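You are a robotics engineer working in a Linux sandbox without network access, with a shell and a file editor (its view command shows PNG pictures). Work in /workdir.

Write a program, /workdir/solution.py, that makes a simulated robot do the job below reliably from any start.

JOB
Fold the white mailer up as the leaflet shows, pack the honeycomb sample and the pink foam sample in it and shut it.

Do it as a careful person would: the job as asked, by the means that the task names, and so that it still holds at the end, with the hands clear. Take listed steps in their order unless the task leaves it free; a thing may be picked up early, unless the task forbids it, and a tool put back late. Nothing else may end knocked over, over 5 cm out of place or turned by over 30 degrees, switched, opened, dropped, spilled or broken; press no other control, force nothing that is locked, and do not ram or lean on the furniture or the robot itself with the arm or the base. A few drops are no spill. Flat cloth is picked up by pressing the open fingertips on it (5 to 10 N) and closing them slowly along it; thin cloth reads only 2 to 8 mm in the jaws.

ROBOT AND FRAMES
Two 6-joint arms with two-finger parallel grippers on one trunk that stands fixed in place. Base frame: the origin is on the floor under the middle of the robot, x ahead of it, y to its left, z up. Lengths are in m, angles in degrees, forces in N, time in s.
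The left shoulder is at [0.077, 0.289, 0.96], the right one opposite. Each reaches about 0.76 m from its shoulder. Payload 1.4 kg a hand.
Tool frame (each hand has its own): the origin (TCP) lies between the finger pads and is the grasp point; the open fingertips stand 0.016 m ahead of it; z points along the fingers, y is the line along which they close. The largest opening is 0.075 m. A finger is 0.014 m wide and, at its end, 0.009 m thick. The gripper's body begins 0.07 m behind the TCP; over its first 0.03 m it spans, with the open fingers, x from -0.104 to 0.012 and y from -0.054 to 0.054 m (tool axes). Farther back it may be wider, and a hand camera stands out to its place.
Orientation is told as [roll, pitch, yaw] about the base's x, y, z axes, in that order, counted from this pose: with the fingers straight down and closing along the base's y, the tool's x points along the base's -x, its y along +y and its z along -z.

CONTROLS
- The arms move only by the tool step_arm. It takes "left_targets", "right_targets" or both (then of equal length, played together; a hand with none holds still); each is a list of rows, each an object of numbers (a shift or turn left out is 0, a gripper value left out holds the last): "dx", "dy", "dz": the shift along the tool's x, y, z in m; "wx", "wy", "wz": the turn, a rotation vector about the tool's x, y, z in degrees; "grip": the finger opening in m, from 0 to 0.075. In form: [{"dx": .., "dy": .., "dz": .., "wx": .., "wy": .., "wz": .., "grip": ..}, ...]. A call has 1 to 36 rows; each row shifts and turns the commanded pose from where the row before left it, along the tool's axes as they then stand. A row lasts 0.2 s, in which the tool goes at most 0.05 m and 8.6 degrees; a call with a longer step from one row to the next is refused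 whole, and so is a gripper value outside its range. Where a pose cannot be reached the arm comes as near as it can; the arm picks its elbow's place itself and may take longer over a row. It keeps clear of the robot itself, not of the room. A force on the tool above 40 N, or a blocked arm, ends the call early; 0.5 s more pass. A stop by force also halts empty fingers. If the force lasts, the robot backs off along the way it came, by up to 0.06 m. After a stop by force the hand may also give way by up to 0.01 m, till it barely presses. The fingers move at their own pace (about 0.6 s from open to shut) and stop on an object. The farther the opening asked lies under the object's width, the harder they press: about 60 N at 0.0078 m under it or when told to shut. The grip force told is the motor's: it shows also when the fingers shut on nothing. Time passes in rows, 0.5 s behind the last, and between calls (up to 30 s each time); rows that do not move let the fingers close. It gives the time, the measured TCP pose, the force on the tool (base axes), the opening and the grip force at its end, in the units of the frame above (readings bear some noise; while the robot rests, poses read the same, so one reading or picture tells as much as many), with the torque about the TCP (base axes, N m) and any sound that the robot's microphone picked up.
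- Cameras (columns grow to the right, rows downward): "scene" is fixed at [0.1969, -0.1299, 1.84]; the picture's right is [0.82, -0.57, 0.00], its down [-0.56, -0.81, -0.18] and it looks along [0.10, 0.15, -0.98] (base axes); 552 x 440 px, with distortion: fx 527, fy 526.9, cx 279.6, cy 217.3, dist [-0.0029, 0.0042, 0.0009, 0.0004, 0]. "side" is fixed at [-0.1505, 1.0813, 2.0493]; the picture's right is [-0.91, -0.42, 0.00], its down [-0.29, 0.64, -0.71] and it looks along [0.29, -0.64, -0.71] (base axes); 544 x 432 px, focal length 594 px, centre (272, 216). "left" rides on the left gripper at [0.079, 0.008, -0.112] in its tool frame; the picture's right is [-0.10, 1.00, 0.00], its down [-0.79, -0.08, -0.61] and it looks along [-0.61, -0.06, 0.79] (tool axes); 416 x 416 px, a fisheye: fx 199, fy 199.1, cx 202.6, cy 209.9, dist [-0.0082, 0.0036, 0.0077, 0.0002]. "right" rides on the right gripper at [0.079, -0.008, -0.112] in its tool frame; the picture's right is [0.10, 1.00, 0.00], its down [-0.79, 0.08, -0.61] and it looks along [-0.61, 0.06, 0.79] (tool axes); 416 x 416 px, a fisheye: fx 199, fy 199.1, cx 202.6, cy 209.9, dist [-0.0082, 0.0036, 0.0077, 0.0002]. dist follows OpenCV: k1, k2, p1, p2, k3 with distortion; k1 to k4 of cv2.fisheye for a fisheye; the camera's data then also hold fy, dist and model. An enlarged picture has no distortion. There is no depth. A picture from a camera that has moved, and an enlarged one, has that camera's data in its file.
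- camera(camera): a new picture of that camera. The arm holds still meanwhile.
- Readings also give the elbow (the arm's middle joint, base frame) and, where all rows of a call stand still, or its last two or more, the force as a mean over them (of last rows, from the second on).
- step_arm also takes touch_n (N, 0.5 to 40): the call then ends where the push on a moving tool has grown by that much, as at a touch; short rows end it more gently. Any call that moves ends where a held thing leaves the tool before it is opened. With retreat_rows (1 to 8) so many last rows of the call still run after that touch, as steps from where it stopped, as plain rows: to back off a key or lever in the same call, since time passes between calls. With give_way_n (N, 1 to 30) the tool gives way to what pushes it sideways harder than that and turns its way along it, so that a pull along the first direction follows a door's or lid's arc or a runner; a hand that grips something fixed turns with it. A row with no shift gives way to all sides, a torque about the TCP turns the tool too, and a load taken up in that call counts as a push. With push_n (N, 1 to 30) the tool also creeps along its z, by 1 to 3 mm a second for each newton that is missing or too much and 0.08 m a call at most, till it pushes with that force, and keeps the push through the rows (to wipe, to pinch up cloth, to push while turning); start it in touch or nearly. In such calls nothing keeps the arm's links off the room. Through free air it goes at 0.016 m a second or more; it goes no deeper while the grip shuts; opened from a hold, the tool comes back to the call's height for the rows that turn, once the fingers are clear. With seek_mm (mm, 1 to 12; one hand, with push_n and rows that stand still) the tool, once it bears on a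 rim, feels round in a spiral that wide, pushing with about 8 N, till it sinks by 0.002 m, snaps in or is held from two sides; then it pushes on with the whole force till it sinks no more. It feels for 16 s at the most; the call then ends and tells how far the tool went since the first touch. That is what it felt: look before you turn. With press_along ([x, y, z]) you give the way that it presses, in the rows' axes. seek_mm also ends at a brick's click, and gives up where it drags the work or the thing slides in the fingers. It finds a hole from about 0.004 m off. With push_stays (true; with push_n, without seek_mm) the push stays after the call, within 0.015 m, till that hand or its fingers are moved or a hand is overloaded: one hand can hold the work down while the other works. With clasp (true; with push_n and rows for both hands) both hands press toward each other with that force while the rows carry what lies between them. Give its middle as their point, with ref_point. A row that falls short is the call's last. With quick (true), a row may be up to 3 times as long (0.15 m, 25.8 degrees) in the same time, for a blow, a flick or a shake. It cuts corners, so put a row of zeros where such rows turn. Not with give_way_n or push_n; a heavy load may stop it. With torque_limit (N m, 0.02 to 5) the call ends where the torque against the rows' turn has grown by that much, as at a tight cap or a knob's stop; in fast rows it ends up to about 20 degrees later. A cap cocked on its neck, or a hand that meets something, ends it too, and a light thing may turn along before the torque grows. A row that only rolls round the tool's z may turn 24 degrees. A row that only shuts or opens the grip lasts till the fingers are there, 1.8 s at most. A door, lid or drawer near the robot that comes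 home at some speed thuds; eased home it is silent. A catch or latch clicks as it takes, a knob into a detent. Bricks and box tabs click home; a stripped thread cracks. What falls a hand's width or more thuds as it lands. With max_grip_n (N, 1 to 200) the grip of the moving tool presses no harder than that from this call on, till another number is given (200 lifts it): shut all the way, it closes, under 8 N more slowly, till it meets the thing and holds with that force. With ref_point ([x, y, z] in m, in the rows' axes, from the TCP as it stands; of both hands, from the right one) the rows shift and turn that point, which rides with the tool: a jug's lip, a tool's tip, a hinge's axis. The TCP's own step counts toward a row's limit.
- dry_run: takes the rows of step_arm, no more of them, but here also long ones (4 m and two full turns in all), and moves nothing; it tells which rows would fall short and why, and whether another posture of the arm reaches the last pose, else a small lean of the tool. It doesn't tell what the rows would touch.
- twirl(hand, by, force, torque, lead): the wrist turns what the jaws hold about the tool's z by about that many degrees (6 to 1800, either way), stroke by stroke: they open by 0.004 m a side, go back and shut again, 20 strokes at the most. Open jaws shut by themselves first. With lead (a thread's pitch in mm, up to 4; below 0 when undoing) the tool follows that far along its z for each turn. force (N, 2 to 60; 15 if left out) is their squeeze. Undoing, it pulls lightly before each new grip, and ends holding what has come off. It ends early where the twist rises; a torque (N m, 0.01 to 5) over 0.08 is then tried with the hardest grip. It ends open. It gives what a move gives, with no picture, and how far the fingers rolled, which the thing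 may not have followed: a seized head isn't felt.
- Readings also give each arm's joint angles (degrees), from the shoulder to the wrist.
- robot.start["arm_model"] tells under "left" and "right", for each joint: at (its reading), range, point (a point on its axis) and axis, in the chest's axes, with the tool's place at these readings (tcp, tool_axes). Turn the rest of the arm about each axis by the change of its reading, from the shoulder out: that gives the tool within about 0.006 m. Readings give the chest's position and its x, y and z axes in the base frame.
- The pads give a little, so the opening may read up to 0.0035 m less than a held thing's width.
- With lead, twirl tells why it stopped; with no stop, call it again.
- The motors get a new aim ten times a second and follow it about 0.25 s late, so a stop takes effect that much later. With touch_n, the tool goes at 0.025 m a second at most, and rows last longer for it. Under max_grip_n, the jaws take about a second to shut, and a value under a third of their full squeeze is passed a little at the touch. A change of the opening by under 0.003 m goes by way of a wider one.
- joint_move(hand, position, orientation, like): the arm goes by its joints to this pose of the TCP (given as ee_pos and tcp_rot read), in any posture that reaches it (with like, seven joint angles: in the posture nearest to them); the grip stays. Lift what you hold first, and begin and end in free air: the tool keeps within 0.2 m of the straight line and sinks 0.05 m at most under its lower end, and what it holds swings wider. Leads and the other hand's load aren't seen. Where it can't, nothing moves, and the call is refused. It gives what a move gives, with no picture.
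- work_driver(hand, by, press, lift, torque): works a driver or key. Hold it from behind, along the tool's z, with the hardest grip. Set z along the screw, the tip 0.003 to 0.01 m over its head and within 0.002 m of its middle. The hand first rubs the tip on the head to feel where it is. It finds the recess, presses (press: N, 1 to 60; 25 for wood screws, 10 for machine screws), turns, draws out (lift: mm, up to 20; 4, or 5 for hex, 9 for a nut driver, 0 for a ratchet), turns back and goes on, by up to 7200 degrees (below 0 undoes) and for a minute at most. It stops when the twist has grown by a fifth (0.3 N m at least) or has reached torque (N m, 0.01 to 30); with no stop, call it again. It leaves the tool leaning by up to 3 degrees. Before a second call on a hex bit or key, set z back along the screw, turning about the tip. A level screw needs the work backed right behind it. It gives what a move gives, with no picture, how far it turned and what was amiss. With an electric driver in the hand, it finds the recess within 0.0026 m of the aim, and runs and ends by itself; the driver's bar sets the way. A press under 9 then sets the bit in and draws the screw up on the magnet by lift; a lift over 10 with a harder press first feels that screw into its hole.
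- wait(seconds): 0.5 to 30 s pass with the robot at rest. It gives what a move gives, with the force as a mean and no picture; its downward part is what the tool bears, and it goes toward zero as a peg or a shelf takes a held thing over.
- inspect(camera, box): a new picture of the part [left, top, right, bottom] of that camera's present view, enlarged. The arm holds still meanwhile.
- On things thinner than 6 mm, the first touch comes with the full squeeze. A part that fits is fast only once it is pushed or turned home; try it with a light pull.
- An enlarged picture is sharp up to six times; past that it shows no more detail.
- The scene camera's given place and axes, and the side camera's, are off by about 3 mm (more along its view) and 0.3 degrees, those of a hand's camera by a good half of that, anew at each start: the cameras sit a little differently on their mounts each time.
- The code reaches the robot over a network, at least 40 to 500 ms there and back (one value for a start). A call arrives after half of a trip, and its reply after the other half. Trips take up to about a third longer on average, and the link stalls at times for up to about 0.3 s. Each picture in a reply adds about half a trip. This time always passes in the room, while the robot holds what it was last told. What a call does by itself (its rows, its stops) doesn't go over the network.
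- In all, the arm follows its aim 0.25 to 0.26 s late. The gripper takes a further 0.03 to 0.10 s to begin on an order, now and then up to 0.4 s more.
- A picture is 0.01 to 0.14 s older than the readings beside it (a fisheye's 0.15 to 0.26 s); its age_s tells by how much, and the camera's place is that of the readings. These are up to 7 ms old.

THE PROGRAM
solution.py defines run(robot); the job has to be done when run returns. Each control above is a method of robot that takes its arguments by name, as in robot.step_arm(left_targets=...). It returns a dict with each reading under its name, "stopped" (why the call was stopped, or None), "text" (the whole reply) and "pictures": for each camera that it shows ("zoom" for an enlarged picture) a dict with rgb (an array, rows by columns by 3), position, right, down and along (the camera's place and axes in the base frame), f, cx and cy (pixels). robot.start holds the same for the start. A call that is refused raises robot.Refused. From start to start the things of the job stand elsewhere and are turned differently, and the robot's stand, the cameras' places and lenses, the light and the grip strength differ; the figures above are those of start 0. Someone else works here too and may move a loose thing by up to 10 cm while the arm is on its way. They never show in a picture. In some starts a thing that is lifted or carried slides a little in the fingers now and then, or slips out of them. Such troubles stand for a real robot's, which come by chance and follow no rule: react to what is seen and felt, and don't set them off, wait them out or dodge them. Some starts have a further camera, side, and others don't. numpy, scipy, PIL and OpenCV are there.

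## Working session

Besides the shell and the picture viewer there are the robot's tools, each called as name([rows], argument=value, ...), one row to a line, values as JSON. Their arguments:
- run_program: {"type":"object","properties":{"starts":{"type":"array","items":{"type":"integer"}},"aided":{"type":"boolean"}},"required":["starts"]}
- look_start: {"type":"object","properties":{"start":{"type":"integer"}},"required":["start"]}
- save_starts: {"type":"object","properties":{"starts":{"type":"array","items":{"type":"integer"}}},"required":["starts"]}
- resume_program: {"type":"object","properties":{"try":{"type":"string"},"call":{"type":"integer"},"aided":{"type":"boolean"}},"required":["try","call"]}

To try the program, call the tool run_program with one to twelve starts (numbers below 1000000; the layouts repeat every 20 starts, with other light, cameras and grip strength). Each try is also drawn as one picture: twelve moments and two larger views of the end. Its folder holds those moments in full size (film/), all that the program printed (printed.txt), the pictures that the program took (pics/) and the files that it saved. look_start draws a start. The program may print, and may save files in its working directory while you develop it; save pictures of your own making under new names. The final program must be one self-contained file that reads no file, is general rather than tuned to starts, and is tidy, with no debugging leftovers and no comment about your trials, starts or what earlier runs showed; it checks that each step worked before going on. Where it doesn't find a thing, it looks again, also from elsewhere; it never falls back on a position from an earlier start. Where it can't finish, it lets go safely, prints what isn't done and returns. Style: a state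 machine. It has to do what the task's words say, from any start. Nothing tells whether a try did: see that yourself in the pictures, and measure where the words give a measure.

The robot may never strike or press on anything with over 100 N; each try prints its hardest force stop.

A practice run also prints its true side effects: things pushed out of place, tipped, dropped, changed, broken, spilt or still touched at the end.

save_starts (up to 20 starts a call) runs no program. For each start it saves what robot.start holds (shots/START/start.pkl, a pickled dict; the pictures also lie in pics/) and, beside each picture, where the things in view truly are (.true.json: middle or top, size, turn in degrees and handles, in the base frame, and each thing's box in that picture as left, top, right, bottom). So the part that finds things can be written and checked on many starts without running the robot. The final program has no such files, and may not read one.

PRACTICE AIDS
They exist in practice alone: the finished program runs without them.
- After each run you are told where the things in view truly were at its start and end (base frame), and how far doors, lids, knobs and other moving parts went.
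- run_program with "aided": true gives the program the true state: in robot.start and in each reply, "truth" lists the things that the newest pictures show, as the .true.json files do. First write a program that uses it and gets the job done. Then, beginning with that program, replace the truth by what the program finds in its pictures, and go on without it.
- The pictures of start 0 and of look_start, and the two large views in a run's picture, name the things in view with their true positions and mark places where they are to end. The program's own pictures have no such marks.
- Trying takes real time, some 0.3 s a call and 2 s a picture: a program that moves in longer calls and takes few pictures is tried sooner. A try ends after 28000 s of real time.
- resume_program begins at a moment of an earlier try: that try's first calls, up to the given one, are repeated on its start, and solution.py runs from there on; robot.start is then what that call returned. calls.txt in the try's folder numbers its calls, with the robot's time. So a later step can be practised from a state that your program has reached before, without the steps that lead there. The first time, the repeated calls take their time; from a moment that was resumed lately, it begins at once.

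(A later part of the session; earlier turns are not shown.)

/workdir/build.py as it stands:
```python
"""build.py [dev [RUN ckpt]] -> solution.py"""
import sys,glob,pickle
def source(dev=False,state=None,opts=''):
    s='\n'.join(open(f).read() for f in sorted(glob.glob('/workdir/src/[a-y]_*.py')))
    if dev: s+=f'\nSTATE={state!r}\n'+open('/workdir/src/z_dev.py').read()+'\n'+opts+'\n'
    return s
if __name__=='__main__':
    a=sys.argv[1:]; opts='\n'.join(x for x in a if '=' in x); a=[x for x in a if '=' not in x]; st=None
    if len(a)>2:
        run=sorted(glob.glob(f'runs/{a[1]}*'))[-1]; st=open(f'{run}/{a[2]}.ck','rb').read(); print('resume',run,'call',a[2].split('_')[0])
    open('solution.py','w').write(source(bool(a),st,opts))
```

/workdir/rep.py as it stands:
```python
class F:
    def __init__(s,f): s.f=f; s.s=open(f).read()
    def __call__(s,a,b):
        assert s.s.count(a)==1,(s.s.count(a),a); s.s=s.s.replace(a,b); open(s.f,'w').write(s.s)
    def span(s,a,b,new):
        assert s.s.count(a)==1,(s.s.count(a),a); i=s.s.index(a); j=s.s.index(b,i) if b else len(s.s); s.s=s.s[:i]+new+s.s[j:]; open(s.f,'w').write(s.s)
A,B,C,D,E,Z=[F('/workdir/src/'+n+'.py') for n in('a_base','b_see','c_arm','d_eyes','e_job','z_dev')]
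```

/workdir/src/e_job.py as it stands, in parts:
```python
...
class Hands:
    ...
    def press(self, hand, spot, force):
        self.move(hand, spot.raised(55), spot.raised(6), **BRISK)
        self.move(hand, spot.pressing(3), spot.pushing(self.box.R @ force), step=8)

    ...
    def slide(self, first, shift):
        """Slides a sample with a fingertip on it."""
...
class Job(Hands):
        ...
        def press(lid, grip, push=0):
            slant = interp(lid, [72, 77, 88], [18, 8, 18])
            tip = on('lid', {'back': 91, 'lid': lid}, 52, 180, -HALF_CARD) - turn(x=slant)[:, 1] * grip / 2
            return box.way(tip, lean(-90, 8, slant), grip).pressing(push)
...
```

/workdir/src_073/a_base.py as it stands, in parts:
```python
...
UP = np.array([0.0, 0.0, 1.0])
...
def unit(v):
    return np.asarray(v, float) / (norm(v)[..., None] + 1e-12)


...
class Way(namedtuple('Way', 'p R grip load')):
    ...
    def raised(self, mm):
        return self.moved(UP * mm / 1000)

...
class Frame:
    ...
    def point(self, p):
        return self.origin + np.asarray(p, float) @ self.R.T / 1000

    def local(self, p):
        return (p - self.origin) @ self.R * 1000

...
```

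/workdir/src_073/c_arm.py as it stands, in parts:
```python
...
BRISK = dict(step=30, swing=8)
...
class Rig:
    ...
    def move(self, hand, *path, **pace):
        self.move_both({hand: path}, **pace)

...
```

```bash
cd /workdir && sed -n 320,412p src/e_job.py; echo ...; sed -n 655,710p src/e_job.py
```

```text
    def table_seen(self, points):
        return np.max([view.read(view.maps['table'], view.project(points)) for view in self.views], 0) > 0.5

    @staticmethod
    def sample_grip(pose, floor, grasp):
        """In the mailer, the hand leans a little away from the lid."""
        spin, slant = grasp
        away = 9 if floor else 0
        return Frame(pose + [0, 0, spin]).way((0, 0, floor + 5 + away / 3), turn(x=away) @ lean(90, -slant, 0))

    def beside_mailer(self):
        return self.box.way((170, -40, 110), lean(70, -30, 5))

    def over_mailer(self, goal, slant):
        return self.sample_grip(np.r_[Frame(goal).point((0, -14, 0))[:2], goal[2]], 88, (0, slant))

    def route(self, pose, goal, floor, grasp):
        """Where the hand takes a sample up, turns it, comes over its goal and lets it go.
        With a sample between them, the flared fingers fit only so deep between the mailer's walls."""
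        release = max(floor, 9 + 0.4 * grasp[1]) if floor else 0
        take, put = self.sample_grip(pose, 0, grasp), self.sample_grip(goal, release, (0, grasp[1]))
        beside = Frame(goal).point((190, -45, 0)) if floor else (take.p + put.p) / 2
        between = self.sample_grip(np.r_[beside[:2], self.arms['right'].bearing(beside)[0] - 180], 0, (0, grasp[1]))
        if floor:
            return take, between.raised(95), self.over_mailer(goal, grasp[1]), put
        return take, between.raised(35), put.raised(35), put

    def choose_grasp(self, pose, goal, floor):
        """A spin and slant with which the right hand can carry a sample, over the table and clear of the mailer."""
        mailer = Mailer([*Frame(goal).point((0, -5, 0))[:2], goal[2]], OPEN_BOX) if floor else self.box
        for slant in (30, 20, 10, 40, 0, -10, -20):
            for spin in (0, 180):
                take, between, above, put = self.route(pose, goal, floor, (spin, slant))
                bulk = np.vstack([end.p + HAND_TIPS @ end.R.T for end in (take, put)])
                path = [way(LOOKOUTS['right'][0], FINGERS_DOWN), take.raised(110), take, take.raised(35), between]
                if (((bulk[:, 0] < 0.3) | (bulk[:, 1] > self.table_end + 0.02)).all()
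                        and self.arms['right'].reaches([take.raised(80), take, put.raised(70), put])
                        and not brushes(mailer, path if floor else path + [above, put])):
                    return spin, slant
        return None

    def carry(self, name, pose, goal, floor):
        """Takes a sample to a goal, unless it turns out to have been moved or slips out of the jaws."""
        arm, grasp = self.arms['right'], self.choose_grasp(pose, goal, floor)
        self.move('right', self.sample_grip(pose, 0, grasp).opened(75).raised(110), **BRISK)
        self.move('right', self.sample_grip(pose, 0, grasp).raised(45), rest=5)
        view = self.eyes.hand('right')
        glare = view.read(view.clipped, view.project(sample_rim(pose, -10))).mean() > 0.4
        seen, score = search(sample_probes(view, name, 0, glare), pose, (0.03, 0.03, 20), (0.006, 0.006, 6))
        if score < 0.35 or not near(seen, pose, 20, 15):
            self.move('right', self.sample_grip(pose, 0, grasp).raised(110), **BRISK)
            return False
        take, between, above, put = self.route(seen, goal, floor, grasp)
        self.move('right', take.raised(25))
        self.rig.settle('right')
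        self.move('right', take, step=6)
        self.rig.settle('right')
        self.rig.grip('right', 0, 15)
        for target in (take.raised(35), between, above, put):
            if 46 < arm.opening < 60:
                self.move('right', target, step=6 if target is put else 15)
                self.rig.settle('right', 2)
        self.rig.grip('right', 63)
        end = way(*arm.tip(arm.wanted))
        self.move('right', above if norm(end.p - put.p) < 0.001 else end.raised(35), step=10, rest=5)
        return True

    def slide(self, first, shift):
        """Slides a sample with a fingertip on it."""
        drag = 3 * unit(shift) - 5 * UP
        self.move('right', first.raised(90), **BRISK)
        self.press('right', first, (0, 0, -5))
        self.move('right', first.pushing(drag), first.moved(shift).pushing(drag), step=8)
        end = way(*self.arms['right'].tip())
        self.move('right', end.pressing(3), end.raised(2), end.raised(90))

    def slide_inside(self, name, pose, shift):
        """Slides a sample within the mailer, which the left hand holds down by its side wall."""
        wall, sample = self.box.way((-92, -12, 67), lean(0, 25, 28), 0), Frame(pose)
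        spot = sample.point((np.clip(15 - self.box.local(sample.origin)[0], -38, 38), 0, 0))
        top = self.sample_grip(np.r_[spot[:2], self.box.pose[2]], STACK[name] + SAMPLE_HEIGHT[name] - 4, (0, 40))
        self.press('left', wall, (0, 0, -10))
        self.move('right', self.beside_mailer().opened(0), **BRISK)
        self.slide(top, self.box.R @ shift / 1000)
        self.move('right', self.beside_mailer(), **BRISK)
        self.unpress('left', wall)
        self.home(*HANDS)
        self.look()

    def set_aside(self, name, pose, suits):
        """Moves a sample to the nearest free part of the table that suits."""
        if not self.choose_grasp(pose, np.array([0.38, -0.2, -150]), 0):
...
        self.latch(hand, (8.1, 8.7, 7.5))
        if not self.rig.clicks:     # a front wall that leans out holds the tab up with its ear
            self.move(hand, self.side_grip(hand, 24, 8.6), rest=5)
            self.let_go(holder, *release)
            self.pinch_front(holder, 89, 40)
            self.move(holder, self.front_grip(holder, 89).pressing(9))
            self.latch(hand, (8.4, 7.7, 9))
            release = 40, 70
        self.let_go(hand, 40, 70)
        self.let_go(holder, *release)
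        self.folds.update({f'{hand}_front_ear': 88, f'{hand}_back_ear': 88})
        self.look(**{outer: 90, top: 82, inner: 98}, back=87)
        return AGAIN

    def packed_pose(self):
        return np.array([*self.box.point((0, 5, 0))[:2], self.box.pose[2]])

    def pack(self, name):
        """Lays a sample into the mailer."""
        self.bring_to(self.place_for_packing, 12, 4)
        pose = self.find_sample(name)
        if pose is None:
            return NEXT
        if not self.choose_grasp(pose, self.packed_pose(), STACK[name]):
            self.set_aside(name, pose, lambda goal: self.choose_grasp(goal, self.packed_pose(), STACK[name]))
            return AGAIN
        return NEXT if self.carry(name, pose, self.packed_pose(), STACK[name]) else AGAIN

    def check_packed(self, name):
        """Looks into the mailer: the sample must lie clear of where the wings and the tuck will go."""
        goal, before = self.packed_pose(), self.box.pose
        above = self.over_mailer(goal, 30).opened(63)
        if norm(self.arms['right'].tip()[0] - above.p) > 0.1:
            self.move('right', self.beside_mailer(), **BRISK)
        self.move('right', above, rest=5)
        probes = sample_probes(self.eyes.hand('right'), name, STACK[name])
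        pose, score = search(probes, goal, (0.036, 0.06, 42), (0.006, 0.006, 6))
        self.move('right', self.beside_mailer(), **BRISK)
        self.home('right')
        self.look()
        if not near(self.box.pose, before, 12, 5):
            return AGAIN
        if score < 0.3:
            return f'pack {name}'
        u, v, _ = self.box.local(sample_rim(pose)).T
        if (np.abs(u).max() < 74 and v.min() > -41) or self.tries > 4:
            return NEXT
        self.slide_inside(name, pose, [np.clip(0, -62 - u.min(), 62 - u.max()), max(-32 - v.min(), 0), 0])
        return AGAIN

    def fold_tuck(self):
        """Twists the tuck over with the open jaws astride it."""
        box = self.box
        if self.folds['tuck'] > (46 if self.tries < 3 else 35):
            return NEXT
        self.hold_front('left', self.place_for_closing, 85, 32)
```

```bash
cd /workdir && grep -n "self.slide(" src/*.py && cat > /tmp/p.py <<'EOF'
from rep import *
E("""        spot = sample.point((np.clip(15 - self.box.local(sample.origin)[0], -38, 38), 0, 0))
""","""        spot = sample.point((np.clip(10 - self.box.local(sample.origin)[0], -25, 25), 0, 0))
""")
E("""    def slide(self, first, shift):
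        \"\"\"Slides a sample with a fingertip on it.\"\"\"
        drag = 3 * unit(shift) - 5 * UP
        self.move('right', first.raised(90), **BRISK)
        self.press('right', first, (0, 0, -5))
""","""    def slide(self, first, shift, force=5):
        \"\"\"Slides a sample with a fingertip on it.\"\"\"
        drag = 3 * unit(shift) - force * UP
        self.move('right', first.raised(90), **BRISK)
        self.press('right', first, (0, 0, -force))
""")
E("""        self.slide(top, self.box.R @ shift / 1000)
""","""        self.slide(top, self.box.R @ shift / 1000, 9)
""")
EOF
python /tmp/p.py && python build.py dev 076_start218 361_fold_side_right "STOP='pack foam'" "OFF={'honeycomb':(-38,0,0,0)}"
```

```text
src/e_job.py:404:        self.slide(top, self.box.R @ shift / 1000)
src/e_job.py:414:            self.slide(self.fingertip('right', top), 0.07 * unit(np.r_[[0.42, -0.2] - pose[:2], 0]))
resume runs/076_start218 call 361
```

resume_program(try="076_start218", call=361, aided=true)

```text
start 218: the program ran to its end; ended at 1118 s after 106 calls; force stops 0; side effects: none; picture: runs/083_start218/film.png
truly, at the start (base frame, m): white mailer middle [0.456, 0.037, 0.741], turned -74.0 degrees; honeycomb sample middle [0.381, -0.276, 0.749], turned -162.0 degrees; white mailer inside top [0.46, 0.038, 0.743], turned -74.0 degrees; pink foam sample middle [0.539, -0.329, 0.748], turned -54.0 degrees; white mailer left inner wall middle [0.404, 0.223, 0.741], turned to -0.0 degrees (shut 90.0, open 0.0); white mailer left wall top middle [0.413, 0.192, 0.741], turned to -0.0 degrees (shut 90.0, open 0.0); white mailer left outer wall middle [0.421, 0.16, 0.741], turned to -0.0 degrees (shut 90.0, open 0.0); white mailer left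 front ear middle [0.348, 0.128, 0.741], turned to -0.0 degrees (shut 90.0, open 0.0); white mailer left back ear middle [0.501, 0.171, 0.741], turned to 0.0 degrees (shut 90.0, open 0.0); white mailer left lid wing middle [0.581, 0.185, 0.741], turned to 0.0 degrees (shut 90.0, open 0.0); glue pot middle [0.696, -0.65, 1.009], turned 90.0 degrees
truly, at the end (base frame, m): white mailer middle [0.391, 0.099, 0.741], turned -85.0 degrees; honeycomb sample middle [0.392, 0.121, 0.752], turned -84.0 degrees; white mailer inside top [0.395, 0.099, 0.743], turned -85.0 degrees; pink foam sample middle [0.539, -0.329, 0.748], turned -54.0 degrees; white mailer right lid wing middle [0.455, -0.005, 0.851], turned to -0.1 degrees (shut 90.0, open 0.0); white mailer left lid wing middle [0.436, 0.211, 0.851], turned to -0.1 degrees (shut 90.0, open 0.0); white mailer right wall top middle [0.399, 0.004, 0.801], turned to 81.9 degrees (shut 90.0, open 0.0); white mailer left wall top middle [0.383, 0.194, 0.801], turned to 82.8 degrees (shut 90.0, open 0.0); white mailer right outer wall middle [0.4, 0.0, 0.771], turned to 89.6 degrees (shut 90.0, open 0.0); white mailer left outer wall middle [0.383, 0.197, 0.771], turned to 89.5 degrees (shut 90.0, open 0.0); white mailer right front ear middle [0.37, 0.001, 0.77], turned to 89.4 degrees (shut 90.0, open 0.0); white mailer right inner wall middle [0.399, 0.008, 0.773], turned to 97.3 degrees (shut 90.0, open 0.0); white mailer left inner wall middle [0.383, 0.19, 0.773], turned to 96.4 degrees (shut 90.0, open 0.0); white mailer lid middle [0.446, 0.103, 0.85], turned to -1.4 degrees (shut 90.0, open 0.0); white mailer tuck flap middle [0.449, 0.104, 0.926], turned to -0.0 degrees (shut 90.0, open 0.0); white mailer front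 wall middle [0.339, 0.094, 0.771], turned to 88.1 degrees (shut 90.0, open 0.0)
truly, parts that move: white mailer left inner wall turns from 90 (shut) to 0 (open) degrees: -0 at the start, -0 to 96.8 on the way, 96.4 at the end; white mailer left wall top turns from 90 (shut) to 0 (open) degrees: -0 at the start, -0 to 82.8 on the way, 82.8 at the end; white mailer left outer wall turns from 90 (shut) to 0 (open) degrees: -0 at the start, -0 to 90.4 on the way, 89.5 at the end; white mailer left front ear turns from 90 (shut) to 0 (open) degrees: -0 at the start, -0 to 89.4 on the way, 89.4 at the end; white mailer left back ear turns from 90 (shut) to 0 (open) degrees: 0 at the start, 0 to 89.4 on the way, 89.4 at the end; white mailer left lid wing turns from 90 (shut) to 0 (open) degrees: 0 at the start, -0.1 to 0 on the way, -0.1 at the end; white mailer right lid wing turns from 90 (shut) to 0 (open) degrees: -0.1 at the start, -0.1 to -0.1 on the way, -0.1 at the end; white mailer right wall top turns from 90 (shut) to 0 (open) degrees: 81.8 at the start, 81.8 to 81.9 on the way, 81.9 at the end
END pack foam {'check_packed honeycomb': 3}
```

```bash
cd /workdir && W=190 ./lg '083*' check_packed | grep -vE "track|ERR|home|let_go|pinch" | head -90
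```

```text
===== 405 check_packed honeycomb t=997
408 check_packed r[1 -9 93] e[1 0 -3] r1 f0 g63.5/0 W6 fr=88 ba=89 | [-1.4 2.9] -0.1
   search [0.388, 0.136, -85.112] 0.5 hone [-0.5  0.6  0.1] 0.752 0
410 check_packed r[171 -39 109] e[1 1 -1] r0 f0 g63.5/0 W4 fr=88 ba=89 | [-1.5 3. ] -0.1
   search [0.387, 0.101, -85.29] 0.62 hone [ 0.7 36.2  0.3] 0.752 0
415 LOOK [386.6 101.  -85.2] fr=88 ba=89
416 press l[-92 -15 72] e[0 -3 -1] r1 f0 g0.2/39 W2 fr=88 ba=89 | [-0.5 -0.3] -0.1
417 press l[-94 -18 64] e[-2 -6 -3] r2 f10 g0.2/39 W12 fr=88 ba=89 | [-0.5 -0.3] -0.1
418 slide_inside r[171 -40 108] e[1 0 -2] r1 f0 g0.0/43 W4 fr=88 ba=89 | [-0.5 -0.3] -0.1
419 slide r[-11 4 115] e[-1 0 1] r0 f0 g0.0/43 W6 fr=88 ba=89 | [-0.5 -0.3] -0.1
420 press r[-8 1 27] e[2 -3 -4] r1 f0 g0.0/43 W1 fr=88 ba=89 | [-0.5 -0.3] -0.1
421 press r[-7 -1 22] e[3 -5 -3] r2 f9 g0.0/43 W10 fr=88 ba=89 li=-2 | [-0.5 -0.4] -0.1
422 slide r[9 -1 21] e[-4 -5 -4] r1 f9 g0.0/43 W10 fr=88 ba=89 li=-2 | [-0.5 -0.3] -0.1
423 slide r[7 1 114] e[-2 2 3] r1 f0 g0.0/43 W1 fr=88 ba=89 | [-0.3 -0.4] -0.0
424 slide_inside r[169 -40 109] e[-1 1 -1] r0 f0 g0.0/43 W4 fr=88 ba=89 | [-0.2 -0.4] -0.0
425 unpress l[-90 -6 102] e[2 6 5] r1 f0 g0.2/38 W1 fr=88 ba=89 | [0.7 0.2] 0.0
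   search [0.387, 0.1, -84.987] 0.66 hone [ 1.2 28.1  1. ] 0.752 0
430 LOOK [387.4 100.  -85.1] fr=88 ba=89
===== 430 check_packed honeycomb t=1042
433 check_packed r[172 -41 108] e[2 -1 -2] r0 f0 g0.0/43 W4 fr=88 ba=89 | [-0.3 -0.5] -0.0
434 check_packed r[-1 -9 97] e[-1 0 1] r0 f0 g63.4/0 W5 fr=88 ba=89 | [-0.3 -0.5] -0.0
   search [0.388, 0.126, -83.779] 0.53 hone [-0.1  1.3 -0.2] 0.752 0
436 check_packed r[170 -38 108] e[0 2 -2] r0 f0 g63.4/0 W4 fr=88 ba=89 | [-0.3 -0.6] -0.0
   search [0.387, 0.099, -84.934] 0.65 hone [ 1.3 29.1  0.9] 0.752 0
441 LOOK [387.4  99.9 -85.2] fr=88 ba=88
442 press l[-92 -15 72] e[0 -3 -1] r0 f0 g0.2/38 W2 fr=88 ba=89 | [-0.4 -0.5] 0.0
443 press l[-95 -18 64] e[-3 -6 -3] r2 f10 g0.2/38 W11 fr=88 ba=89 | [-0.5 -0.5] 0.0
444 slide_inside r[170 -40 108] e[0 0 -2] r0 f0 g0.1/43 W4 fr=88 ba=89 | [-0.5 -0.5] 0.0
445 slide r[-3 4 114] e[-1 0 -1] r0 f0 g0.1/43 W5 fr=88 ba=89 | [-0.5 -0.5] 0.0
446 press r[-1 2 27] e[1 -2 -4] r1 f0 g0.1/43 W2 fr=88 ba=89 | [-0.4 -0.4] 0.1
447 press r[1 0 22] e[3 -4 -3] r1 f9 g0.1/43 W12 fr=88 ba=89 li=-2 | [-0.4 -0.4] 0.1
448 slide r[10 0 21] e[-3 -4 -4] r1 f9 g0.1/43 W9 fr=88 ba=89 li=-2 | [-0.4 -0.4] 0.1
449 slide r[8 1 114] e[-2 1 3] r1 f0 g0.1/43 W1 fr=88 ba=89 | [-0.2 -0.4] 0.1
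450 slide_inside r[170 -39 108] e[0 1 -2] r0 f0 g0.1/43 W3 fr=88 ba=89 | [-0.3 -0.4] 0.1
451 unpress l[-91 -7 101] e[1 5 4] r1 f0 g0.2/39 W1 fr=88 ba=89 | [0.5 0.2] 0.1
   search [0.387, 0.099, -85.163] 0.65 hone [ 0.9 23.2  1.1] 0.752 0
456 LOOK [388.1  99.1 -85.1] fr=88 ba=89
===== 456 check_packed honeycomb t=1095
459 check_packed r[170 -41 109] e[0 -1 -1] r1 f0 g0.1/43 W4 fr=88 ba=89 | [-0.3 -0.4] 0.0
460 check_packed r[-1 -8 97] e[-1 1 1] r0 f0 g62.7/0 W5 fr=88 ba=89 | [-0.3 -0.4] 0.0
   search [0.388, 0.122, -83.772] 0.54 hone [-0.1  0.2 -0.2] 0.752 0
462 check_packed r[171 -39 109] e[1 1 -1] r0 f0 g62.7/0 W3 fr=88 ba=89 | [-0.4 -0.5] 0.1
   search [0.387, 0.098, -85.105] 0.65 hone [ 1.1 23.5  1.1] 0.752 0
467 LOOK [387.9  98.9 -85.1] fr=88 ba=88
```

```bash
cd /workdir && cat > /tmp/p.py <<'EOF'
from rep import *
E("""[np.clip(0, -62 - u.min(), 62 - u.max()), max(-32 - v.min(), 0), 0])""","""[np.clip(0, -56 - u.min(), 56 - u.max()), max(-28 - v.min(), 0), 0])""")
EOF
python /tmp/p.py && python build.py dev 076_start218 361_fold_side_right "STOP='fold_tuck'" "OFF={'honeycomb':(36,-6,8,0),'foam':(-34,-10,-8,0)}"
```

```text
resume runs/076_start218 call 361
```

resume_program(try="076_start218", call=361, aided=true)

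```text
start 218: the program ran to its end; ended at 1465 s after 300 calls; force stops 0; side effects: none; picture: runs/084_start218/film.png
truly, at the start (base frame, m): white mailer middle [0.456, 0.037, 0.741], turned -74.0 degrees; honeycomb sample middle [0.381, -0.276, 0.749], turned -162.0 degrees; white mailer inside top [0.46, 0.038, 0.743], turned -74.0 degrees; pink foam sample middle [0.539, -0.329, 0.748], turned -54.0 degrees; white mailer left inner wall middle [0.404, 0.223, 0.741], turned to -0.0 degrees (shut 90.0, open 0.0); white mailer left wall top middle [0.413, 0.192, 0.741], turned to -0.0 degrees (shut 90.0, open 0.0); white mailer left outer wall middle [0.421, 0.16, 0.741], turned to -0.0 degrees (shut 90.0, open 0.0); white mailer left front ear middle [0.348, 0.128, 0.741], turned to -0.0 degrees (shut 90.0, open 0.0); white mailer left back ear middle [0.501, 0.171, 0.741], turned to 0.0 degrees (shut 90.0, open 0.0); white mailer left lid wing middle [0.581, 0.185, 0.741], turned to 0.0 degrees (shut 90.0, open 0.0); glue pot middle [0.696, -0.65, 1.009], turned 90.0 degrees
truly, at the end (base frame, m): white mailer middle [0.383, 0.097, 0.741], turned -84.0 degrees; honeycomb sample middle [0.389, 0.076, 0.752], turned -86.0 degrees; white mailer inside top [0.387, 0.097, 0.743], turned -84.0 degrees; pink foam sample middle [0.376, 0.134, 0.767], turned 93.0 degrees; white mailer left lid wing middle [0.427, 0.211, 0.851], turned to -0.1 degrees (shut 90.0, open 0.0); white mailer right lid wing middle [0.451, -0.005, 0.851], turned to -0.1 degrees (shut 90.0, open 0.0); white mailer left wall top middle [0.373, 0.191, 0.801], turned to 83.2 degrees (shut 90.0, open 0.0); white mailer right wall top middle [0.394,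 0.002, 0.801], turned to 84.2 degrees (shut 90.0, open 0.0); white mailer left outer wall middle [0.372, 0.195, 0.771], turned to 89.5 degrees (shut 90.0, open 0.0); white mailer right outer wall middle [0.394, -0.001, 0.771], turned to 89.5 degrees (shut 90.0, open 0.0); white mailer right front ear middle [0.363, -0.001, 0.771], turned to 89.4 degrees (shut 90.0, open 0.0); white mailer left front ear middle [0.342, 0.188, 0.771], turned to 89.4 degrees (shut 90.0, open 0.0); white mailer left inner wall middle [0.373, 0.188, 0.773], turned to 96.1 degrees (shut 90.0, open 0.0); white mailer right inner wall middle [0.394, 0.006, 0.773], turned to 95.1 degrees (shut 90.0, open 0.0); white mailer lid middle [0.439, 0.103, 0.85], turned to -0.8 degrees (shut 90.0, open 0.0); white mailer tuck flap middle [0.443, 0.104, 0.926], turned to -0.3 degrees (shut 90.0, open 0.0)
truly, parts that move: white mailer left inner wall turns from 90 (shut) to 0 (open) degrees: -0 at the start, -0 to 96.8 on the way, 96.1 at the end; white mailer left wall top turns from 90 (shut) to 0 (open) degrees: -0 at the start, -0 to 83.3 on the way, 83.2 at the end; white mailer left outer wall turns from 90 (shut) to 0 (open) degrees: -0 at the start, -0 to 90.4 on the way, 89.5 at the end; white mailer left front ear turns from 90 (shut) to 0 (open) degrees: -0 at the start, -0 to 90 on the way, 89.4 at the end; white mailer left back ear turns from 90 (shut) to 0 (open) degrees: 0 at the start, 0 to 89.4 on the way, 89.4 at the end; white mailer left lid wing turns from 90 (shut) to 0 (open) degrees: 0 at the start, -0.1 to 0 on the way, -0.1 at the end; white mailer right lid wing turns from 90 (shut) to 0 (open) degrees: -0.1 at the start, -0.1 to -0.1 on the way, -0.1 at the end; white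 mailer right wall top turns from 90 (shut) to 0 (open) degrees: 81.8 at the start, 81.8 to 84.2 on the way, 84.2 at the end
END pack foam {'check_packed honeycomb': 4, 'pack foam': 7, 'check_packed foam': 7}
```

```bash
cd /workdir && W=190 ./lg '084*' check_packed | grep -vE "track|ERR|home|let_go|pinch|carry" | head -110
```

```text
===== 406 check_packed honeycomb t=1001
409 check_packed r[0 -8 95] e[0 1 -1] r0 f0 g63.4/0 W4 fr=86 ba=88 | [5. -3.8] 0.8
   search [0.381, 0.063, -85.629] 0.56 hone [ 1.9 -7.6  0.6] 0.752 0
411 check_packed r[171 -38 109] e[1 3 -1] r0 f0 g63.4/0 W4 fr=86 ba=88 | [5. -3.7] 0.8
   search [0.379, 0.093, -83.896] 0.58 hone [  4.4 -37.2  -1.1] 0.752 0
416 LOOK [379.1  93.8 -84.3] fr=86 ba=87
417 press l[-92 -13 72] e[0 -1 -1] r0 f0 g0.0/38 W3 fr=86 ba=88 | [-0.5 -0. ] 0.2
418 press l[-94 -17 64] e[-2 -5 -3] r2 f10 g0.0/38 W11 fr=86 ba=88 | [-0.5 -0. ] 0.2
419 slide_inside r[171 -40 108] e[1 0 -2] r0 f0 g0.0/44 W3 fr=86 ba=88 | [-0.5 -0. ] 0.1
420 slide r[9 2 116] e[-1 2 1] r0 f0 g0.0/44 W4 fr=86 ba=88 | [-0.5 -0.1] 0.1
421 press r[12 -1 27] e[2 -1 -3] r1 f0 g0.0/43 W3 fr=86 ba=88 | [-0.4 -0.1] 0.1
422 press r[13 -4 22] e[3 -3 -2] r1 f9 g0.0/43 W11 fr=86 ba=88 | [-0.4 -0.1] 0.1
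423 slide r[0 -2 23] e[15 -3 -2] r3 f9 g0.0/43 W17 fr=86 ba=88 | [-0.5 0.2] 0.1
424 slide r[0 2 114] e[0 4 2] r1 f0 g0.0/43 W1 fr=86 ba=88 | [-0.5 0.1] 0.1
425 slide_inside r[170 -39 109] e[0 1 -1] r0 f0 g0.0/43 W2 fr=86 ba=88 | [-0.4 0.2] 0.1
426 unpress l[-91 -8 101] e[1 4 5] r1 f0 g0.0/39 W2 fr=86 ba=88 | [0.2 0.5] -0.0
   search [0.38, 0.092, -84.265] 0.67 hone [  4.7 -29.7  -1.8] 0.752 0
431 LOOK [379.9  93.3 -84.3] fr=86 ba=87
===== 431 check_packed honeycomb t=1045
434 check_packed r[171 -40 109] e[1 1 -1] r1 f0 g0.0/44 W4 fr=86 ba=88 | [-0.3 -0.3] 0.0
435 check_packed r[-2 -8 96] e[-2 1 0] r0 f0 g63.2/0 W4 fr=86 ba=88 | [-0.3 -0.3] 0.1
   search [0.384, 0.068, -85.634] 0.64 hone [ 0.7 -5.7 -0.4] 0.752 0
437 check_packed r[170 -39 109] e[0 1 -1] r0 f0 g63.2/0 W5 fr=86 ba=88 | [-0.3 -0.3] 0.1
   search [0.379, 0.092, -84.123] 0.68 hone [  4.8 -29.7  -1.9] 0.752 0
442 LOOK [379.9  93.3 -84.3] fr=85 ba=87
443 press l[-93 -14 72] e[-1 -2 -1] r0 f0 g0.0/39 W2 fr=86 ba=88 | [-0.4 -0.3] -0.0
444 press l[-96 -18 64] e[-4 -6 -3] r2 f10 g0.0/38 W10 fr=86 ba=88 | [-0.5 -0.3] -0.0
445 slide_inside r[171 -41 108] e[0 -1 -2] r0 f0 g0.0/43 W4 fr=86 ba=88 | [-0.4 -0.3] 0.0
446 slide r[9 3 115] e[-1 1 0] r0 f0 g0.0/43 W3 fr=86 ba=88 | [-0.4 -0.1] -0.1
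447 press r[12 -1 27] e[2 -3 -3] r1 f0 g0.0/43 W2 fr=86 ba=88 | [-0.4 -0.1] -0.1
448 press r[13 -3 22] e[3 -4 -2] r1 f9 g0.0/43 W10 fr=86 ba=88 | [-0.4 -0.1] -0.1
449 slide r[5 -2 23] e[15 -4 -2] r3 f9 g0.0/43 W16 fr=86 ba=88 | [-0.4 -0.1] -0.1
450 slide r[5 1 114] e[0 4 1] r1 f0 g0.0/43 W1 fr=86 ba=88 | [-0.5 -0.1] -0.1
451 slide_inside r[170 -38 108] e[0 2 -2] r0 f0 g0.0/43 W4 fr=86 ba=88 | [-0.5 -0.2] -0.1
452 unpress l[-91 -6 102] e[1 6 5] r1 f0 g0.0/39 W1 fr=86 ba=88 | [0.1 0.3] 0.1
   search [0.38, 0.091, -84.285] 0.68 hone [  5.3 -23.7  -1.7] 0.752 0
457 LOOK [380.5  92.8 -84.3] fr=85 ba=87
===== 457 check_packed honeycomb t=1097
460 check_packed r[170 -41 109] e[0 -1 -1] r1 f0 g0.0/43 W4 fr=86 ba=88 | [-0.4 -0.2] 0.0
461 check_packed r[-2 -9 96] e[-2 0 0] r0 f0 g63.1/0 W4 fr=86 ba=88 | [-0.4 -0.2] 0.0
   search [0.385, 0.068, -86.266] 0.69 hone [-0.2 -0.2  0.2] 0.752 0
463 check_packed r[170 -38 108] e[0 2 -2] r0 f0 g63.1/0 W4 fr=86 ba=88 | [-0.4 -0.2] 0.0
   search [0.38, 0.092, -84.266] 0.68 hone [  5.2 -24.2  -1.8] 0.752 0
468 LOOK [380.5  92.7 -84.3] fr=85 ba=87
469 press l[-92 -14 72] e[0 -2 -1] r0 f0 g0.0/39 W2 fr=86 ba=88 | [-0.4 -0.2] 0.1
470 press l[-94 -18 64] e[-2 -5 -3] r2 f10 g0.0/39 W10 fr=86 ba=88 | [-0.3 -0.3] 0.1
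471 slide_inside r[170 -41 108] e[0 -1 -2] r1 f0 g0.1/29 W3 fr=86 ba=88 | [-0.3 -0.3] 0.1
472 slide r[9 3 116] e[-1 0 1] r0 f0 g0.1/29 W5 fr=86 ba=88 | [-0.2 -0.4] 0.0
473 press r[11 0 27] e[1 -3 -3] r1 f0 g0.1/29 W2 fr=86 ba=88 | [-0.3 -0.3] 0.0
474 press r[13 -1 22] e[3 -4 -3] r1 f9 g0.1/29 W11 fr=86 ba=88 | [-0.3 -0.3] 0.0
475 slide r[4 -1 23] e[14 -3 -2] r3 f9 g0.1/28 W16 fr=86 ba=88 | [-0.4 -0.3] 0.1
476 slide r[3 3 116] e[-1 4 3] r1 f0 g0.1/29 W1 fr=86 ba=88 | [-0.3 -0.3] 0.1
477 slide_inside r[172 -40 109] e[2 0 -1] r0 f0 g0.1/29 W5 fr=86 ba=88 | [-0.4 -0.3] 0.1
478 unpress l[-90 -7 103] e[2 5 6] r1 f0 g0.0/38 W2 fr=86 ba=88 | [0.5 0.2] -0.1
   search [0.381, 0.091, -84.09] 0.68 hone [  5.3 -19.2  -1.9] 0.752 0
483 LOOK [381.1  91.8 -84.2] fr=85 ba=87
===== 483 check_packed honeycomb t=1150
486 check_packed r[171 -41 108] e[1 -1 -2] r1 f0 g0.1/29 W3 fr=86 ba=88 | [-0.5 -0.2] -0.1
487 check_packed r[0 -7 97] e[0 2 1] r0 f0 g63.6/0 W4 fr=86 ba=88 | [-0.6 -0.2] -0.0
   search [0.386, 0.071, -86.903] 0.63 hone [0.2 0.8 0.9] 0.752 0
489 check_packed r[171 -38 109] e[1 2 -1] r0 f0 g63.6/0 W3 fr=86 ba=88 | [-0.5 -0.2] -0.1
   search [0.381, 0.091, -84.236] 0.67 hone [  5.7 -19.2  -1.8] 0.752 0
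494 LOOK [381.1  92.  -84.2] fr=85 ba=87
===== 494 pack foam t=1170
497 find_sample r[249 -135 211] e[-1 2 1] r1 f0 g75.4/0 W2 fr=86 ba=88 | [-0.4 -0.2] -0.0
   search [0.266, 0.067, 80.556] 0.2 hone [ 120.2    5.1 -166.6] 0.752 0
   search [0.535, -0.329, -54.444] 0.66 pink [0.1 1.2 0.4] 0.748 0
   search [0.532, -0.327, -54.444] 0.65 pink [ 2.8 -1.5  0.4] 0.748 0
===== 519 check_packed foam t=1227
522 check_packed r[1 -7 93] e[1 2 -3] r1 f0 g63.2/0 W4 fr=86 ba=88 | [-5.7 -1. ] 0.6
   search [0.385, 0.068, -83.573] 0.24 hone [-0.1  9.  -2.4] 0.752 0
524 check_packed r[170 -40 109] e[0 0 -1] r0 f0 g63.2/0 W4 fr=86 ba=88 | [-5.7 -1.1] 0.7
   search [0.379, 0.096, -83.706] 0.66 hone [  6.4 -19.7  -2.3] 0.752 0
529 LOOK [380.   97.2 -83.6] fr=86 ba=87
===== 529 pack foam t=1239
532 find_sample r[252 -136 212] e[-1 3 2] r1 f0 g74.8/0 W1 fr=86 ba=88 | [-0.4 -0.5] -0.0
   search [0.387, 0.152, -65.556] 0.28 pink [-14.9 -17.5 158.5] 0.767 18
   search [0.377, 0.143, -84.444] 0.5 pink [ -4.9  -8.  177.4] 0.767 18
535 find_sample r[221 -75 251] e[1 0 1] r0 f0 g74.8/0 W5 fr=86 ba=88 | [-0.4 -0.5] -0.0
   search [0.381, 0.152, -80.556] 0.33 pink [ -8.3 -16.9 173.5] 0.767 18
   search [0.377, 0.143, -85.556] 0.5 pink [ -4.4  -8.  178.5] 0.767 18
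538 find_sample r[309 -176 242] e[-1 0 2] r0 f0 g74.8/0 W2 fr=86 ba=88 | [-0.4 -0.5] -0.0
   search [0.391, 0.154, -63.333] 0.27 pink [-18.3 -19.7 156.3] 0.767 18
   search [0.378, 0.144, -82.222] 0.51 pink [ -5.5  -9.1 175.2] 0.767 18
===== 540 check_packed foam t=1256
543 check_packed r[171 -39 109] e[1 1 -1] r1 f0 g74.8/0 W4 fr=86 ba=88 | [-0.4 -0.4] 0.0
544 check_packed r[-1 -7 96] e[-1 2 0] r0 f0 g62.5/0 W5 fr=86 ba=88 | [-0.4 -0.4] -0.0
   search [0.373, 0.134, -88.919] 0.28 pink [ -0.6   0.3 181.9] 0.767 18
546 check_packed r[170 -39 108] e[0 1 -2] r0 f0 g62.5/0 W3 fr=86 ba=88 | [-0.3 -0.5] -0.0
   search [0.379, 0.096, -83.408] 0.66 hone [  6.2 -19.1  -2.6] 0.752 0
551 LOOK [380.1  97.  -83.6] fr=86 ba=87
===== 551 pack foam t=1276
554 find_sample r[253 -138 211] e[0 1 1] r0 f0 g74.9/0 W2 fr=86 ba=88 | [-0.6 -0.6] -0.0
   search [0.386, 0.153, -74.444] 0.28 pink [-13.3 -18.  167.4] 0.767 18
   search [0.377, 0.143, -85.0] 0.49 pink [ -4.4  -8.  178. ] 0.767 18
557 find_sample r[220 -75 250] e[0 1 0] r0 f0 g74.9/0 W5 fr=86 ba=88 | [-0.6 -0.6] -0.0
   search [0.381, 0.151, -81.111] 0.34 pink [ -8.3 -16.3 174.1] 0.767 18
   search [0.377, 0.143, -85.556] 0.5 pink [ -4.4  -8.  178.5] 0.767 18
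560 find_sample r[309 -177 241] e[0 -1 1] r0 f0 g74.9/0 W2 fr=86 ba=88 | [-0.6 -0.6] -0.0
   search [0.387, 0.153, -54.444] 0.27 pink [-14.4 -18.  147.4] 0.767 18
   search [0.378, 0.144, -82.222] 0.51 pink [ -5.5  -9.1 175.2] 0.767 18
===== 562 check_packed foam t=1294
565 check_packed r[171 -39 109] e[1 1 -1] r1 f0 g74.9/0 W3 fr=86 ba=88 | [-0.6 -0.5] -0.0
566 check_packed r[-2 -8 96] e[-2 1 0] r0 f0 g63.0/0 W5 fr=86 ba=88 | [-0.6 -0.5] -0.0
   search [0.373, 0.134, -88.229] 0.27 pink [ -0.8   1.2 181.2] 0.767 18
568 check_packed r[171 -38 109] e[0 2 -1] r0 f0 g63.0/0 W3 fr=86 ba=88 | [-0.5 -0.6] -0.0
   search [0.379, 0.096, -83.385] 0.64 hone [  6.1 -18.9  -2.6] 0.752 0
573 LOOK [380.1  97.  -83.6] fr=86 ba=87
===== 573 pack foam t=1313
576 find_sample r[252 -138 211] e[-1 2 1] r0 f0 g75.2/0 W2 fr=86 ba=88 | [-0.6 -0.5] -0.0
```

```bash
cd /workdir && sed -n 284,320p src/e_job.py; echo ...; sed -n 408,520p src/e_job.py
```

```text
            first = 110
            way_in = (200, 80, 45, 64), (142, 53, 45, 64), (119, 59, 45, 60), (82, 55, 25, 48)
        self.move(hand, *(box.way((s * u, -10, z), axes(slant), grip) for u, z, slant, grip in way_in))
        self.move(hand, *(at(roll) for roll in range(first, 121, 10)), step=5)
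        self.rig.wait(8)

    def side_grip(self, hand, z, grip=None, push=0, u=95):
        return self.box.way((SIDE[hand] * u, -12 + interp(z, [20, 48], [0, 2]), z), lean(0, 0, 28), grip,
                            (0, 0.3 * push, -push))

    def latch(self, hand, gaps):
        """Squeezes the rolled wall flat, then strokes it down with a light grip till its tab clicks into the slot."""
        self.move(hand, self.side_grip(hand, 24))
        self.move(hand, self.side_grip(hand, 24, 4), rest=6)
        for gap in gaps:
            self.move(hand, self.side_grip(hand, 24, 15), rest=3)
            self.move(hand, self.side_grip(hand, 24, gap), rest=4)
            for z, push in ((22, 5), (20, 9), (18, 12), (15, 14)):
                if not self.rig.clicks:
                    self.move(hand, self.side_grip(hand, z, None, push), step=2)
            self.move(hand, self.side_grip(hand, 19, None, 3))
            if self.rig.clicks:
                break
        self.move(hand, self.side_grip(hand, 20, 22), rest=3)
        self.move(hand, self.side_grip(hand, 24))

    def find_sample(self, name):
        """Looks for a sample on the table, from one place after another."""
        for lookout in LOOKOUTS['right']:
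            self.move('right', way(lookout, FINGERS_DOWN, 75), rest=5, **BRISK)
            self.views = [self.eyes.hand('right'), self.eyes.overhead()]
            pose, score = max((search(sample_probes(view, name, 0), (0.42, 0, 0), (0.27, 0.47, 89), (0.015, 0.015, 15))
                               for view in self.views), key=lambda found: found[1])
            if score > 0.42 and self.table_seen(sample_rim(pose, 20)).mean() > 0.35:
                return pose
        return None

...
        self.look()

    def set_aside(self, name, pose, suits):
        """Moves a sample to the nearest free part of the table that suits."""
        if not self.choose_grasp(pose, np.array([0.38, -0.2, -150]), 0):
            top = Frame(pose).point((0, 0, SAMPLE_HEIGHT[name] + 2))
            self.slide(self.fingertip('right', top), 0.07 * unit(np.r_[[0.42, -0.2] - pose[:2], 0]))
            return
        goals = [np.array([x, y, yaw]) for x in np.arange(0.3, 0.53, 0.02) for y in np.arange(-0.34, -0.05, 0.02)
                 for yaw in (-180, -150, -120, -90)]
        for goal in sorted(goals, key=lambda goal: norm(goal[:2] - pose[:2])):
            room = np.vstack([sample_rim(goal, margin) for margin in (-15, 10, 35)])
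            free = self.table_seen(room) | (np.abs(Frame(pose).local(room)[:, :2]) < SAMPLE_HALF + 18).all(1)
            if free.all() and norm(goal[:2] - pose[:2]) > 0.03 and suits(goal) and self.choose_grasp(pose, goal, 0):
                self.carry(name, pose, goal, 0)
                return
        raise Trouble(f'there is no free place for the {name} sample')


class Job(Hands):
    """Each state either finds its step done, or works on it, looks, and asks to be entered again."""

    def __init__(self, robot):
        super().__init__(robot)
        self.visits = Counter()

    def survey(self):
        """Clears the view and finds the flat blank."""
        self.rig.restart()
        p, R = self.arms['right'].tip()
        self.move('right', way([min(p[0], 0.23) if p[1] < -0.25 else p[0], p[1], max(p[2], 0.95)], R), **BRISK)
        self.move('right', way([0.23, -0.17, 0.95], FINGERS_DOWN), **BRISK)
        for lookout in LOOKOUTS['left']:
            self.move('left', way(lookout, FINGERS_DOWN), rest=5, **BRISK)
            self.views = [self.eyes.overhead(), self.eyes.hand('left'), self.eyes.hand('right')]
            for view in self.views:
                probes = mailer_probes([view], self.box)
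                pose, score = search(probes, (0.38, 0.15, -90), (0.2, 0.3, 64), (0.02, 0.02, 8))
                if score > 0.5:
                    self.box.place(pose)
                    self.choose_place()
                    return NEXT
        return AGAIN

    def choose_place(self):
        """The blank must lie with its base on the table, its lid short of what stands behind, and within reach."""
        self.views, xs = self.views[:1], np.arange(0.1, 0.7, 0.004)
        edge = xs[self.table_seen(table_grid(xs, np.arange(-0.3, 0.6, 0.01))).mean(1) > 0.08].min(initial=0.3)
        lane = table_grid(xs, np.arange(0.12, 0.3, 0.01))
        free = self.table_seen(lane) | blank_covers(self.box.pose, lane, 10)
        depth = xs[(xs > 0.53) & (free.mean(1) < 0.8)].min(initial=0.7)
        self.place_for_walls = np.array([np.clip(depth - 0.29, max(edge + 0.06, 0.29), 0.35), 0.18, -81])

    def calibrate(self, kind):
        """Shows the blank to each hand's camera from several poses."""
        count, clearance = (4, 20) if kind == 'rough' else (8, 0)
        stage, sightings = Frame(self.place_for_walls), []
        park = {hand: [stage.way((s * 250, -10, 150), lean(0, -s * 20, 5), 0)] for hand, s in SIDE.items()}
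        self.rig.move_both(park, **BRISK)
        for hand in HANDS:
            for pose in SIGHTING_POSES[hand][:count]:
                self.move(hand, stage.way(pose[:3], lean(*pose[3:])).raised(clearance), rest=5, **BRISK)
                sightings.append(self.eyes.sight(hand, self.box))
            self.move(hand, *park[hand], **BRISK)
        sightings = [sighting for sighting in sightings if sighting]
        if len(sightings) < 2 * count - 2 or not self.eyes.calibrate(self.box, sightings):
            return 'survey'
        self.eyes.align_scene(self.box)
        return NEXT

    def make_room(self, name):
        """Sets a sample aside if the blank or the hands need its place, or if it could not be packed from there."""
        def well_placed(pose, margin=10):
            rim = sample_rim(pose, margin)
            on_the_way = np.linspace(self.box.pose, self.place_for_walls, 5)
            return (not any(blank_covers(place, rim, 30).any() for place in (self.place_for_walls, PLACE_FOR_SIDES))
                    and not any(blank_covers(place, rim, 3).any() for place in on_the_way)
                    and self.choose_grasp(pose, self.place_for_packing, STACK[name]))
        pose = self.find_sample(name)
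        if pose is None:
            return AGAIN
        ys = np.arange(-0.6, -0.1, 0.01)
        table = self.table_seen(table_grid(np.arange(0.33, 0.55, 0.02), ys))
        self.table_end = ys[table.mean(0) > 0.4].min(initial=-0.2)
        room = np.clip(self.table_end + 0.31, 0, 0.045)     # for the right forearm, if the table ends near
        self.place_for_packing = np.add(PLACE_FOR_PACKING, [0, room / 2, 0])
        self.place_for_closing = np.add(PLACE_FOR_CLOSING, [0, room, 0])
        if well_placed(pose, 0):
            return NEXT
        self.set_aside(name, pose, well_placed)
        return AGAIN

    def place_blank(self):
        if near(self.box.pose, self.place_for_walls, 9 if self.tries < 4 else 16, 3):
            return NEXT
        self.drag(self.place_for_walls)
        return AGAIN

    def lift_back(self):
        """Breaks the back crease, so that the lid stays up at a slant."""
        if self.folds['back'] > 33:
            return NEXT
        if not near(self.box.pose, self.place_for_walls, 25, 6):
            self.drag(self.place_for_walls)
        hold = self.box.way((30, 5, 6), lean(70, -30, 28), 0)
        self.press('right', hold, (-2, 3, -14))
        self.look()
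        first = max(self.folds['back'], 0)
        for reach in (0, 3, 6, 8):      # the fingers lean outward, so that the elbow stays bent
            over = self.box.way(on('left_wing', {'back': first}, -112, 208) + 30 * UP, lean(0, 0, reach), 0)
            if self.arms['left'].solve(over.p, over.R)[0][2] > np.radians(50):
                break
        self.move('left', over.raised(25), **BRISK)
```

```bash
cd /workdir && sed -n 775,860p src/e_job.py; grep -n "def sample_probes" -A32 src/b_see.py; ls runs/084_start218 runs/084_start218/pics | tail -30
```

```text
            nudged = [on('tuck', folds | {name: folds[name] + 1}, 52, 238.9, -HALF_CARD) for name in ('lid', 'tuck')]
            levers = (nudged - touch)[:, 1:] / np.radians(1000)
            tip = touch - gap * inward('tuck', folds) + turn(x=slant)[:, 1] * (19 + interp(lid, [0, 15], [4, 0]))
            return box.way(tip, lean(-90, 8, slant), 38, np.r_[0, np.linalg.solve(levers, moments)])

        def press(lid, grip, push=0):
            slant = interp(lid, [72, 77, 88], [18, 8, 18])
            tip = on('lid', {'back': 91, 'lid': lid}, 52, 180, -HALF_CARD) - turn(x=slant)[:, 1] * grip / 2
            return box.way(tip, lean(-90, 8, slant), grip).pressing(push)
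        behind = box.way((160, 85, 70), lean(0, -45, 5), 0)
        self.move('right', behind, stop(20, 14), stop(8, 14), **BRISK)
        self.rig.settle('right')
        self.move('right', stop(5), step=5)
        self.rig.settle('right')
        self.move('right', stop(0).pressing(3), stop(0).pressing(10), step=4)
        self.look()
        slack = 0.6 * max(box.local(self.arms['right'].tip()[0])[1] - 60, 0)
        box.place([*box.point((0, slack, 0))[:2], box.pose[2]])     # the mailer will slide up to the stop
        self.move('left', box.way((-170, 0, 215), lean(-60, 20, 15)), **BRISK)
        if first + self.folds['tuck'] < 158 and first < 68:     # the tuck is not behind the front wall yet
            stations = closing_stations(first, self.folds['tuck'])
            self.move('left', steer(stations[0], 35), steer(stations[0], 10), **BRISK)
            self.rig.settle('left')
            self.rig.follow('left', steer, stations, 9, 5)
            self.move('left', press(73, 38, 3), step=4)
            level = 73
        else:
            level = min(level, 85)
            self.move('left', press(level - 3, 75).raised(50), press(level - 3, 75), **BRISK)
            self.rig.settle('left')
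        for lid, push in ((77, 3), (82, 4), (88, 5), (91, 8), (92, 12)):
            if lid > level:
                self.move('left', press(lid, 75, push), step=4)
        self.move('left', press(92, 44, 12), press(92, 32, 12), rest=4)
        self.rig.wait(CREASE_TIME)
        self.move('left', press(92, 50, 12), rest=3)
        self.move('left', press(90, 50).raised(2), press(90, 50).raised(60), step=5)
        self.move('right', stop(0).pressing(3), stop(4, 5), stop(20, 14), behind)
        self.home(*HANDS)
        self.look(lid=90, tuck=90, back=90, front=88)
        return AGAIN

    def back_off(self, back):
        """Sets a sample down, lets go of whatever is held and takes both hands clear, over the top of the lid."""
        self.rig.restart()
        for hand, arm in self.arms.items():
            if arm.opening > 45 and arm.squeeze > 5:
                p, R = arm.tip()
                self.move(hand, way([*p[:2], min(p[2], TABLE + 0.02)], R), step=6)
            if arm.opening > 1:
                self.rig.grip(hand, min(arm.opening + (9 if arm.opening > 45 else 25), 75))
        for hand, arm in self.arms.items():
            clear = way(*arm.tip()).raised(3).backed(back)
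            self.move(hand, clear, step=10)
            u, v, z = self.box.local(clear.p)
            if SIDE[hand] * u < 200:
                self.move(hand, clear.raised(max(220 - z, 0)),
                          self.box.way((SIDE[hand] * 230, v, 220), lean(0, -SIDE[hand] * 25, 5)), **BRISK)
            self.home(hand)

    def recover(self, state):
        """Clears the hands and finds the mailer again, from other places if need be. Returns whether it was found."""
        for back, height in ((70, 0), (20, 45), (0, -30)):
            try:
                self.back_off(back)
                places = {hand: [way(*arm.tip(arm.wanted)).raised(height)] for hand, arm in self.arms.items()}
                self.rig.move_both(places)
                self.look(**{name: self.folds[name] for name in STEPS[state].split()})
                return True
            except Trouble as trouble:
                print(f'recovering from {state}: {trouble}')
        return False

    def step(self, state):
        """Runs a state and returns the one to follow, or None at the end."""
        self.visits[state] += 1
        self.tries = self.visits[state]
        name, *arguments = state.split()
        try:
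            self.rig.resend()
            outcome = getattr(self, name)(*arguments)
        except Trouble as trouble:
            print(f'{state}: {trouble}')
            if not self.eyes.rounds:
                return 'survey'
            if not self.recover(state):
300:def sample_probes(view, name, floor, glare=False):
301-    """A sample's colour lies just inside its outline, and not just outside. In glare, white passes for its colour."""
302-    rim, outward = rim_of(oblong(-SAMPLE_HALF[0], SAMPLE_HALF[0], -SAMPLE_HALF[1], SAMPLE_HALF[1]), 17)
303-    layers = [(-10, 1), (-2, 1), (-2, 0), (2, 0), (2, 1), (10, 1)]
304-    points = np.vstack([rim + outward * mm + UP * (floor + SAMPLE_HEIGHT[name] * top) for mm, top in layers])
305-    weights = np.repeat([-np.sign(mm) for mm, _ in layers], len(rim)) / len(points)
306-    own, table, card = (view.maps[key] for key in (name, 'table', 'card'))
307-    return [(view, np.maximum(own, card) - table if glare else own - np.maximum(table, card), points, weights)]
684_scene.json
684_scene.png
689_right.json
689_right.png
693_left.json
693_left.png
694_right.json
694_right.png
695_zoom.json
695_zoom.png
699_right.json
699_right.png
700_scene.json
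700_scene.png
702_right.json
702_right.png
703_scene.json
703_scene.png
705_right.json
705_right.png
706_scene.json
706_scene.png
711_right.json
711_right.png
715_left.json
715_left.png
716_right.json
716_right.png
717_zoom.json
717_zoom.png
```

```bash
cd /workdir && grep -h -A6 "check_packed foam" runs/07[0-9]_*/printed.txt | grep search | head -40; ls runs | tail -40 | tr '\n' ' '
```

```text
072_start1052 072_start1056 072_start33 073_start200 073_start201 073_start202 073_start203 073_start204 073_start205 073_start206 073_start207 073_start208 073_start209 073_start210 073_start211 074_start208 074_start209 075_start212 075_start213 075_start214 075_start215 075_start216 075_start217 075_start218 075_start219 075_start228 075_start229 075_start230 075_start233 076_start212 076_start217 076_start218 077_start218 078_start218 079_start212 080_start218 081_start218 082_start218 083_start218 084_start218 
```

```bash
cd /workdir && sed -n 860,900p src/e_job.py; grep -h -A5 "===== .* check_packed" runs/0[67]*/printed.txt | grep search | awk '{print $5}' | sort -n | awk '{a[NR]=$1} END {print NR, a[1], a[2], a[3], a[4], a[5], a[int(NR/10)], a[int(NR/2)], a[NR]}'; ls runs/084_start218/pics | grep -E "^5[2-6]" | tr '\n' ' '
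```

```text
            if not self.recover(state):
                self.visits[state] = MOST_VISITS
            return state
        if outcome == NEXT:
            return next(iter(steps_from(state)[1:]), None)
        return state if outcome == AGAIN else outcome


def run(robot):
    job, state = Job(robot), 'survey'
    while state and job.visits[state] < MOST_VISITS:
        state = job.step(state)
    print('Not done: ' + ', '.join(steps_from(state)) if state else 'The mailer is folded, packed and shut.')
0        
520_left.json 520_left.png 521_right.json 521_right.png 522_zoom.json 522_zoom.png 536_left.json 536_left.png 537_right.json 537_right.png 538_zoom.json 538_zoom.png 543_right.json 543_right.png 547_left.json 547_left.png 548_right.json 548_right.png 549_zoom.json 549_zoom.png 553_right.json 553_right.png 554_scene.json 554_scene.png 557_right.json 557_right.png 
```

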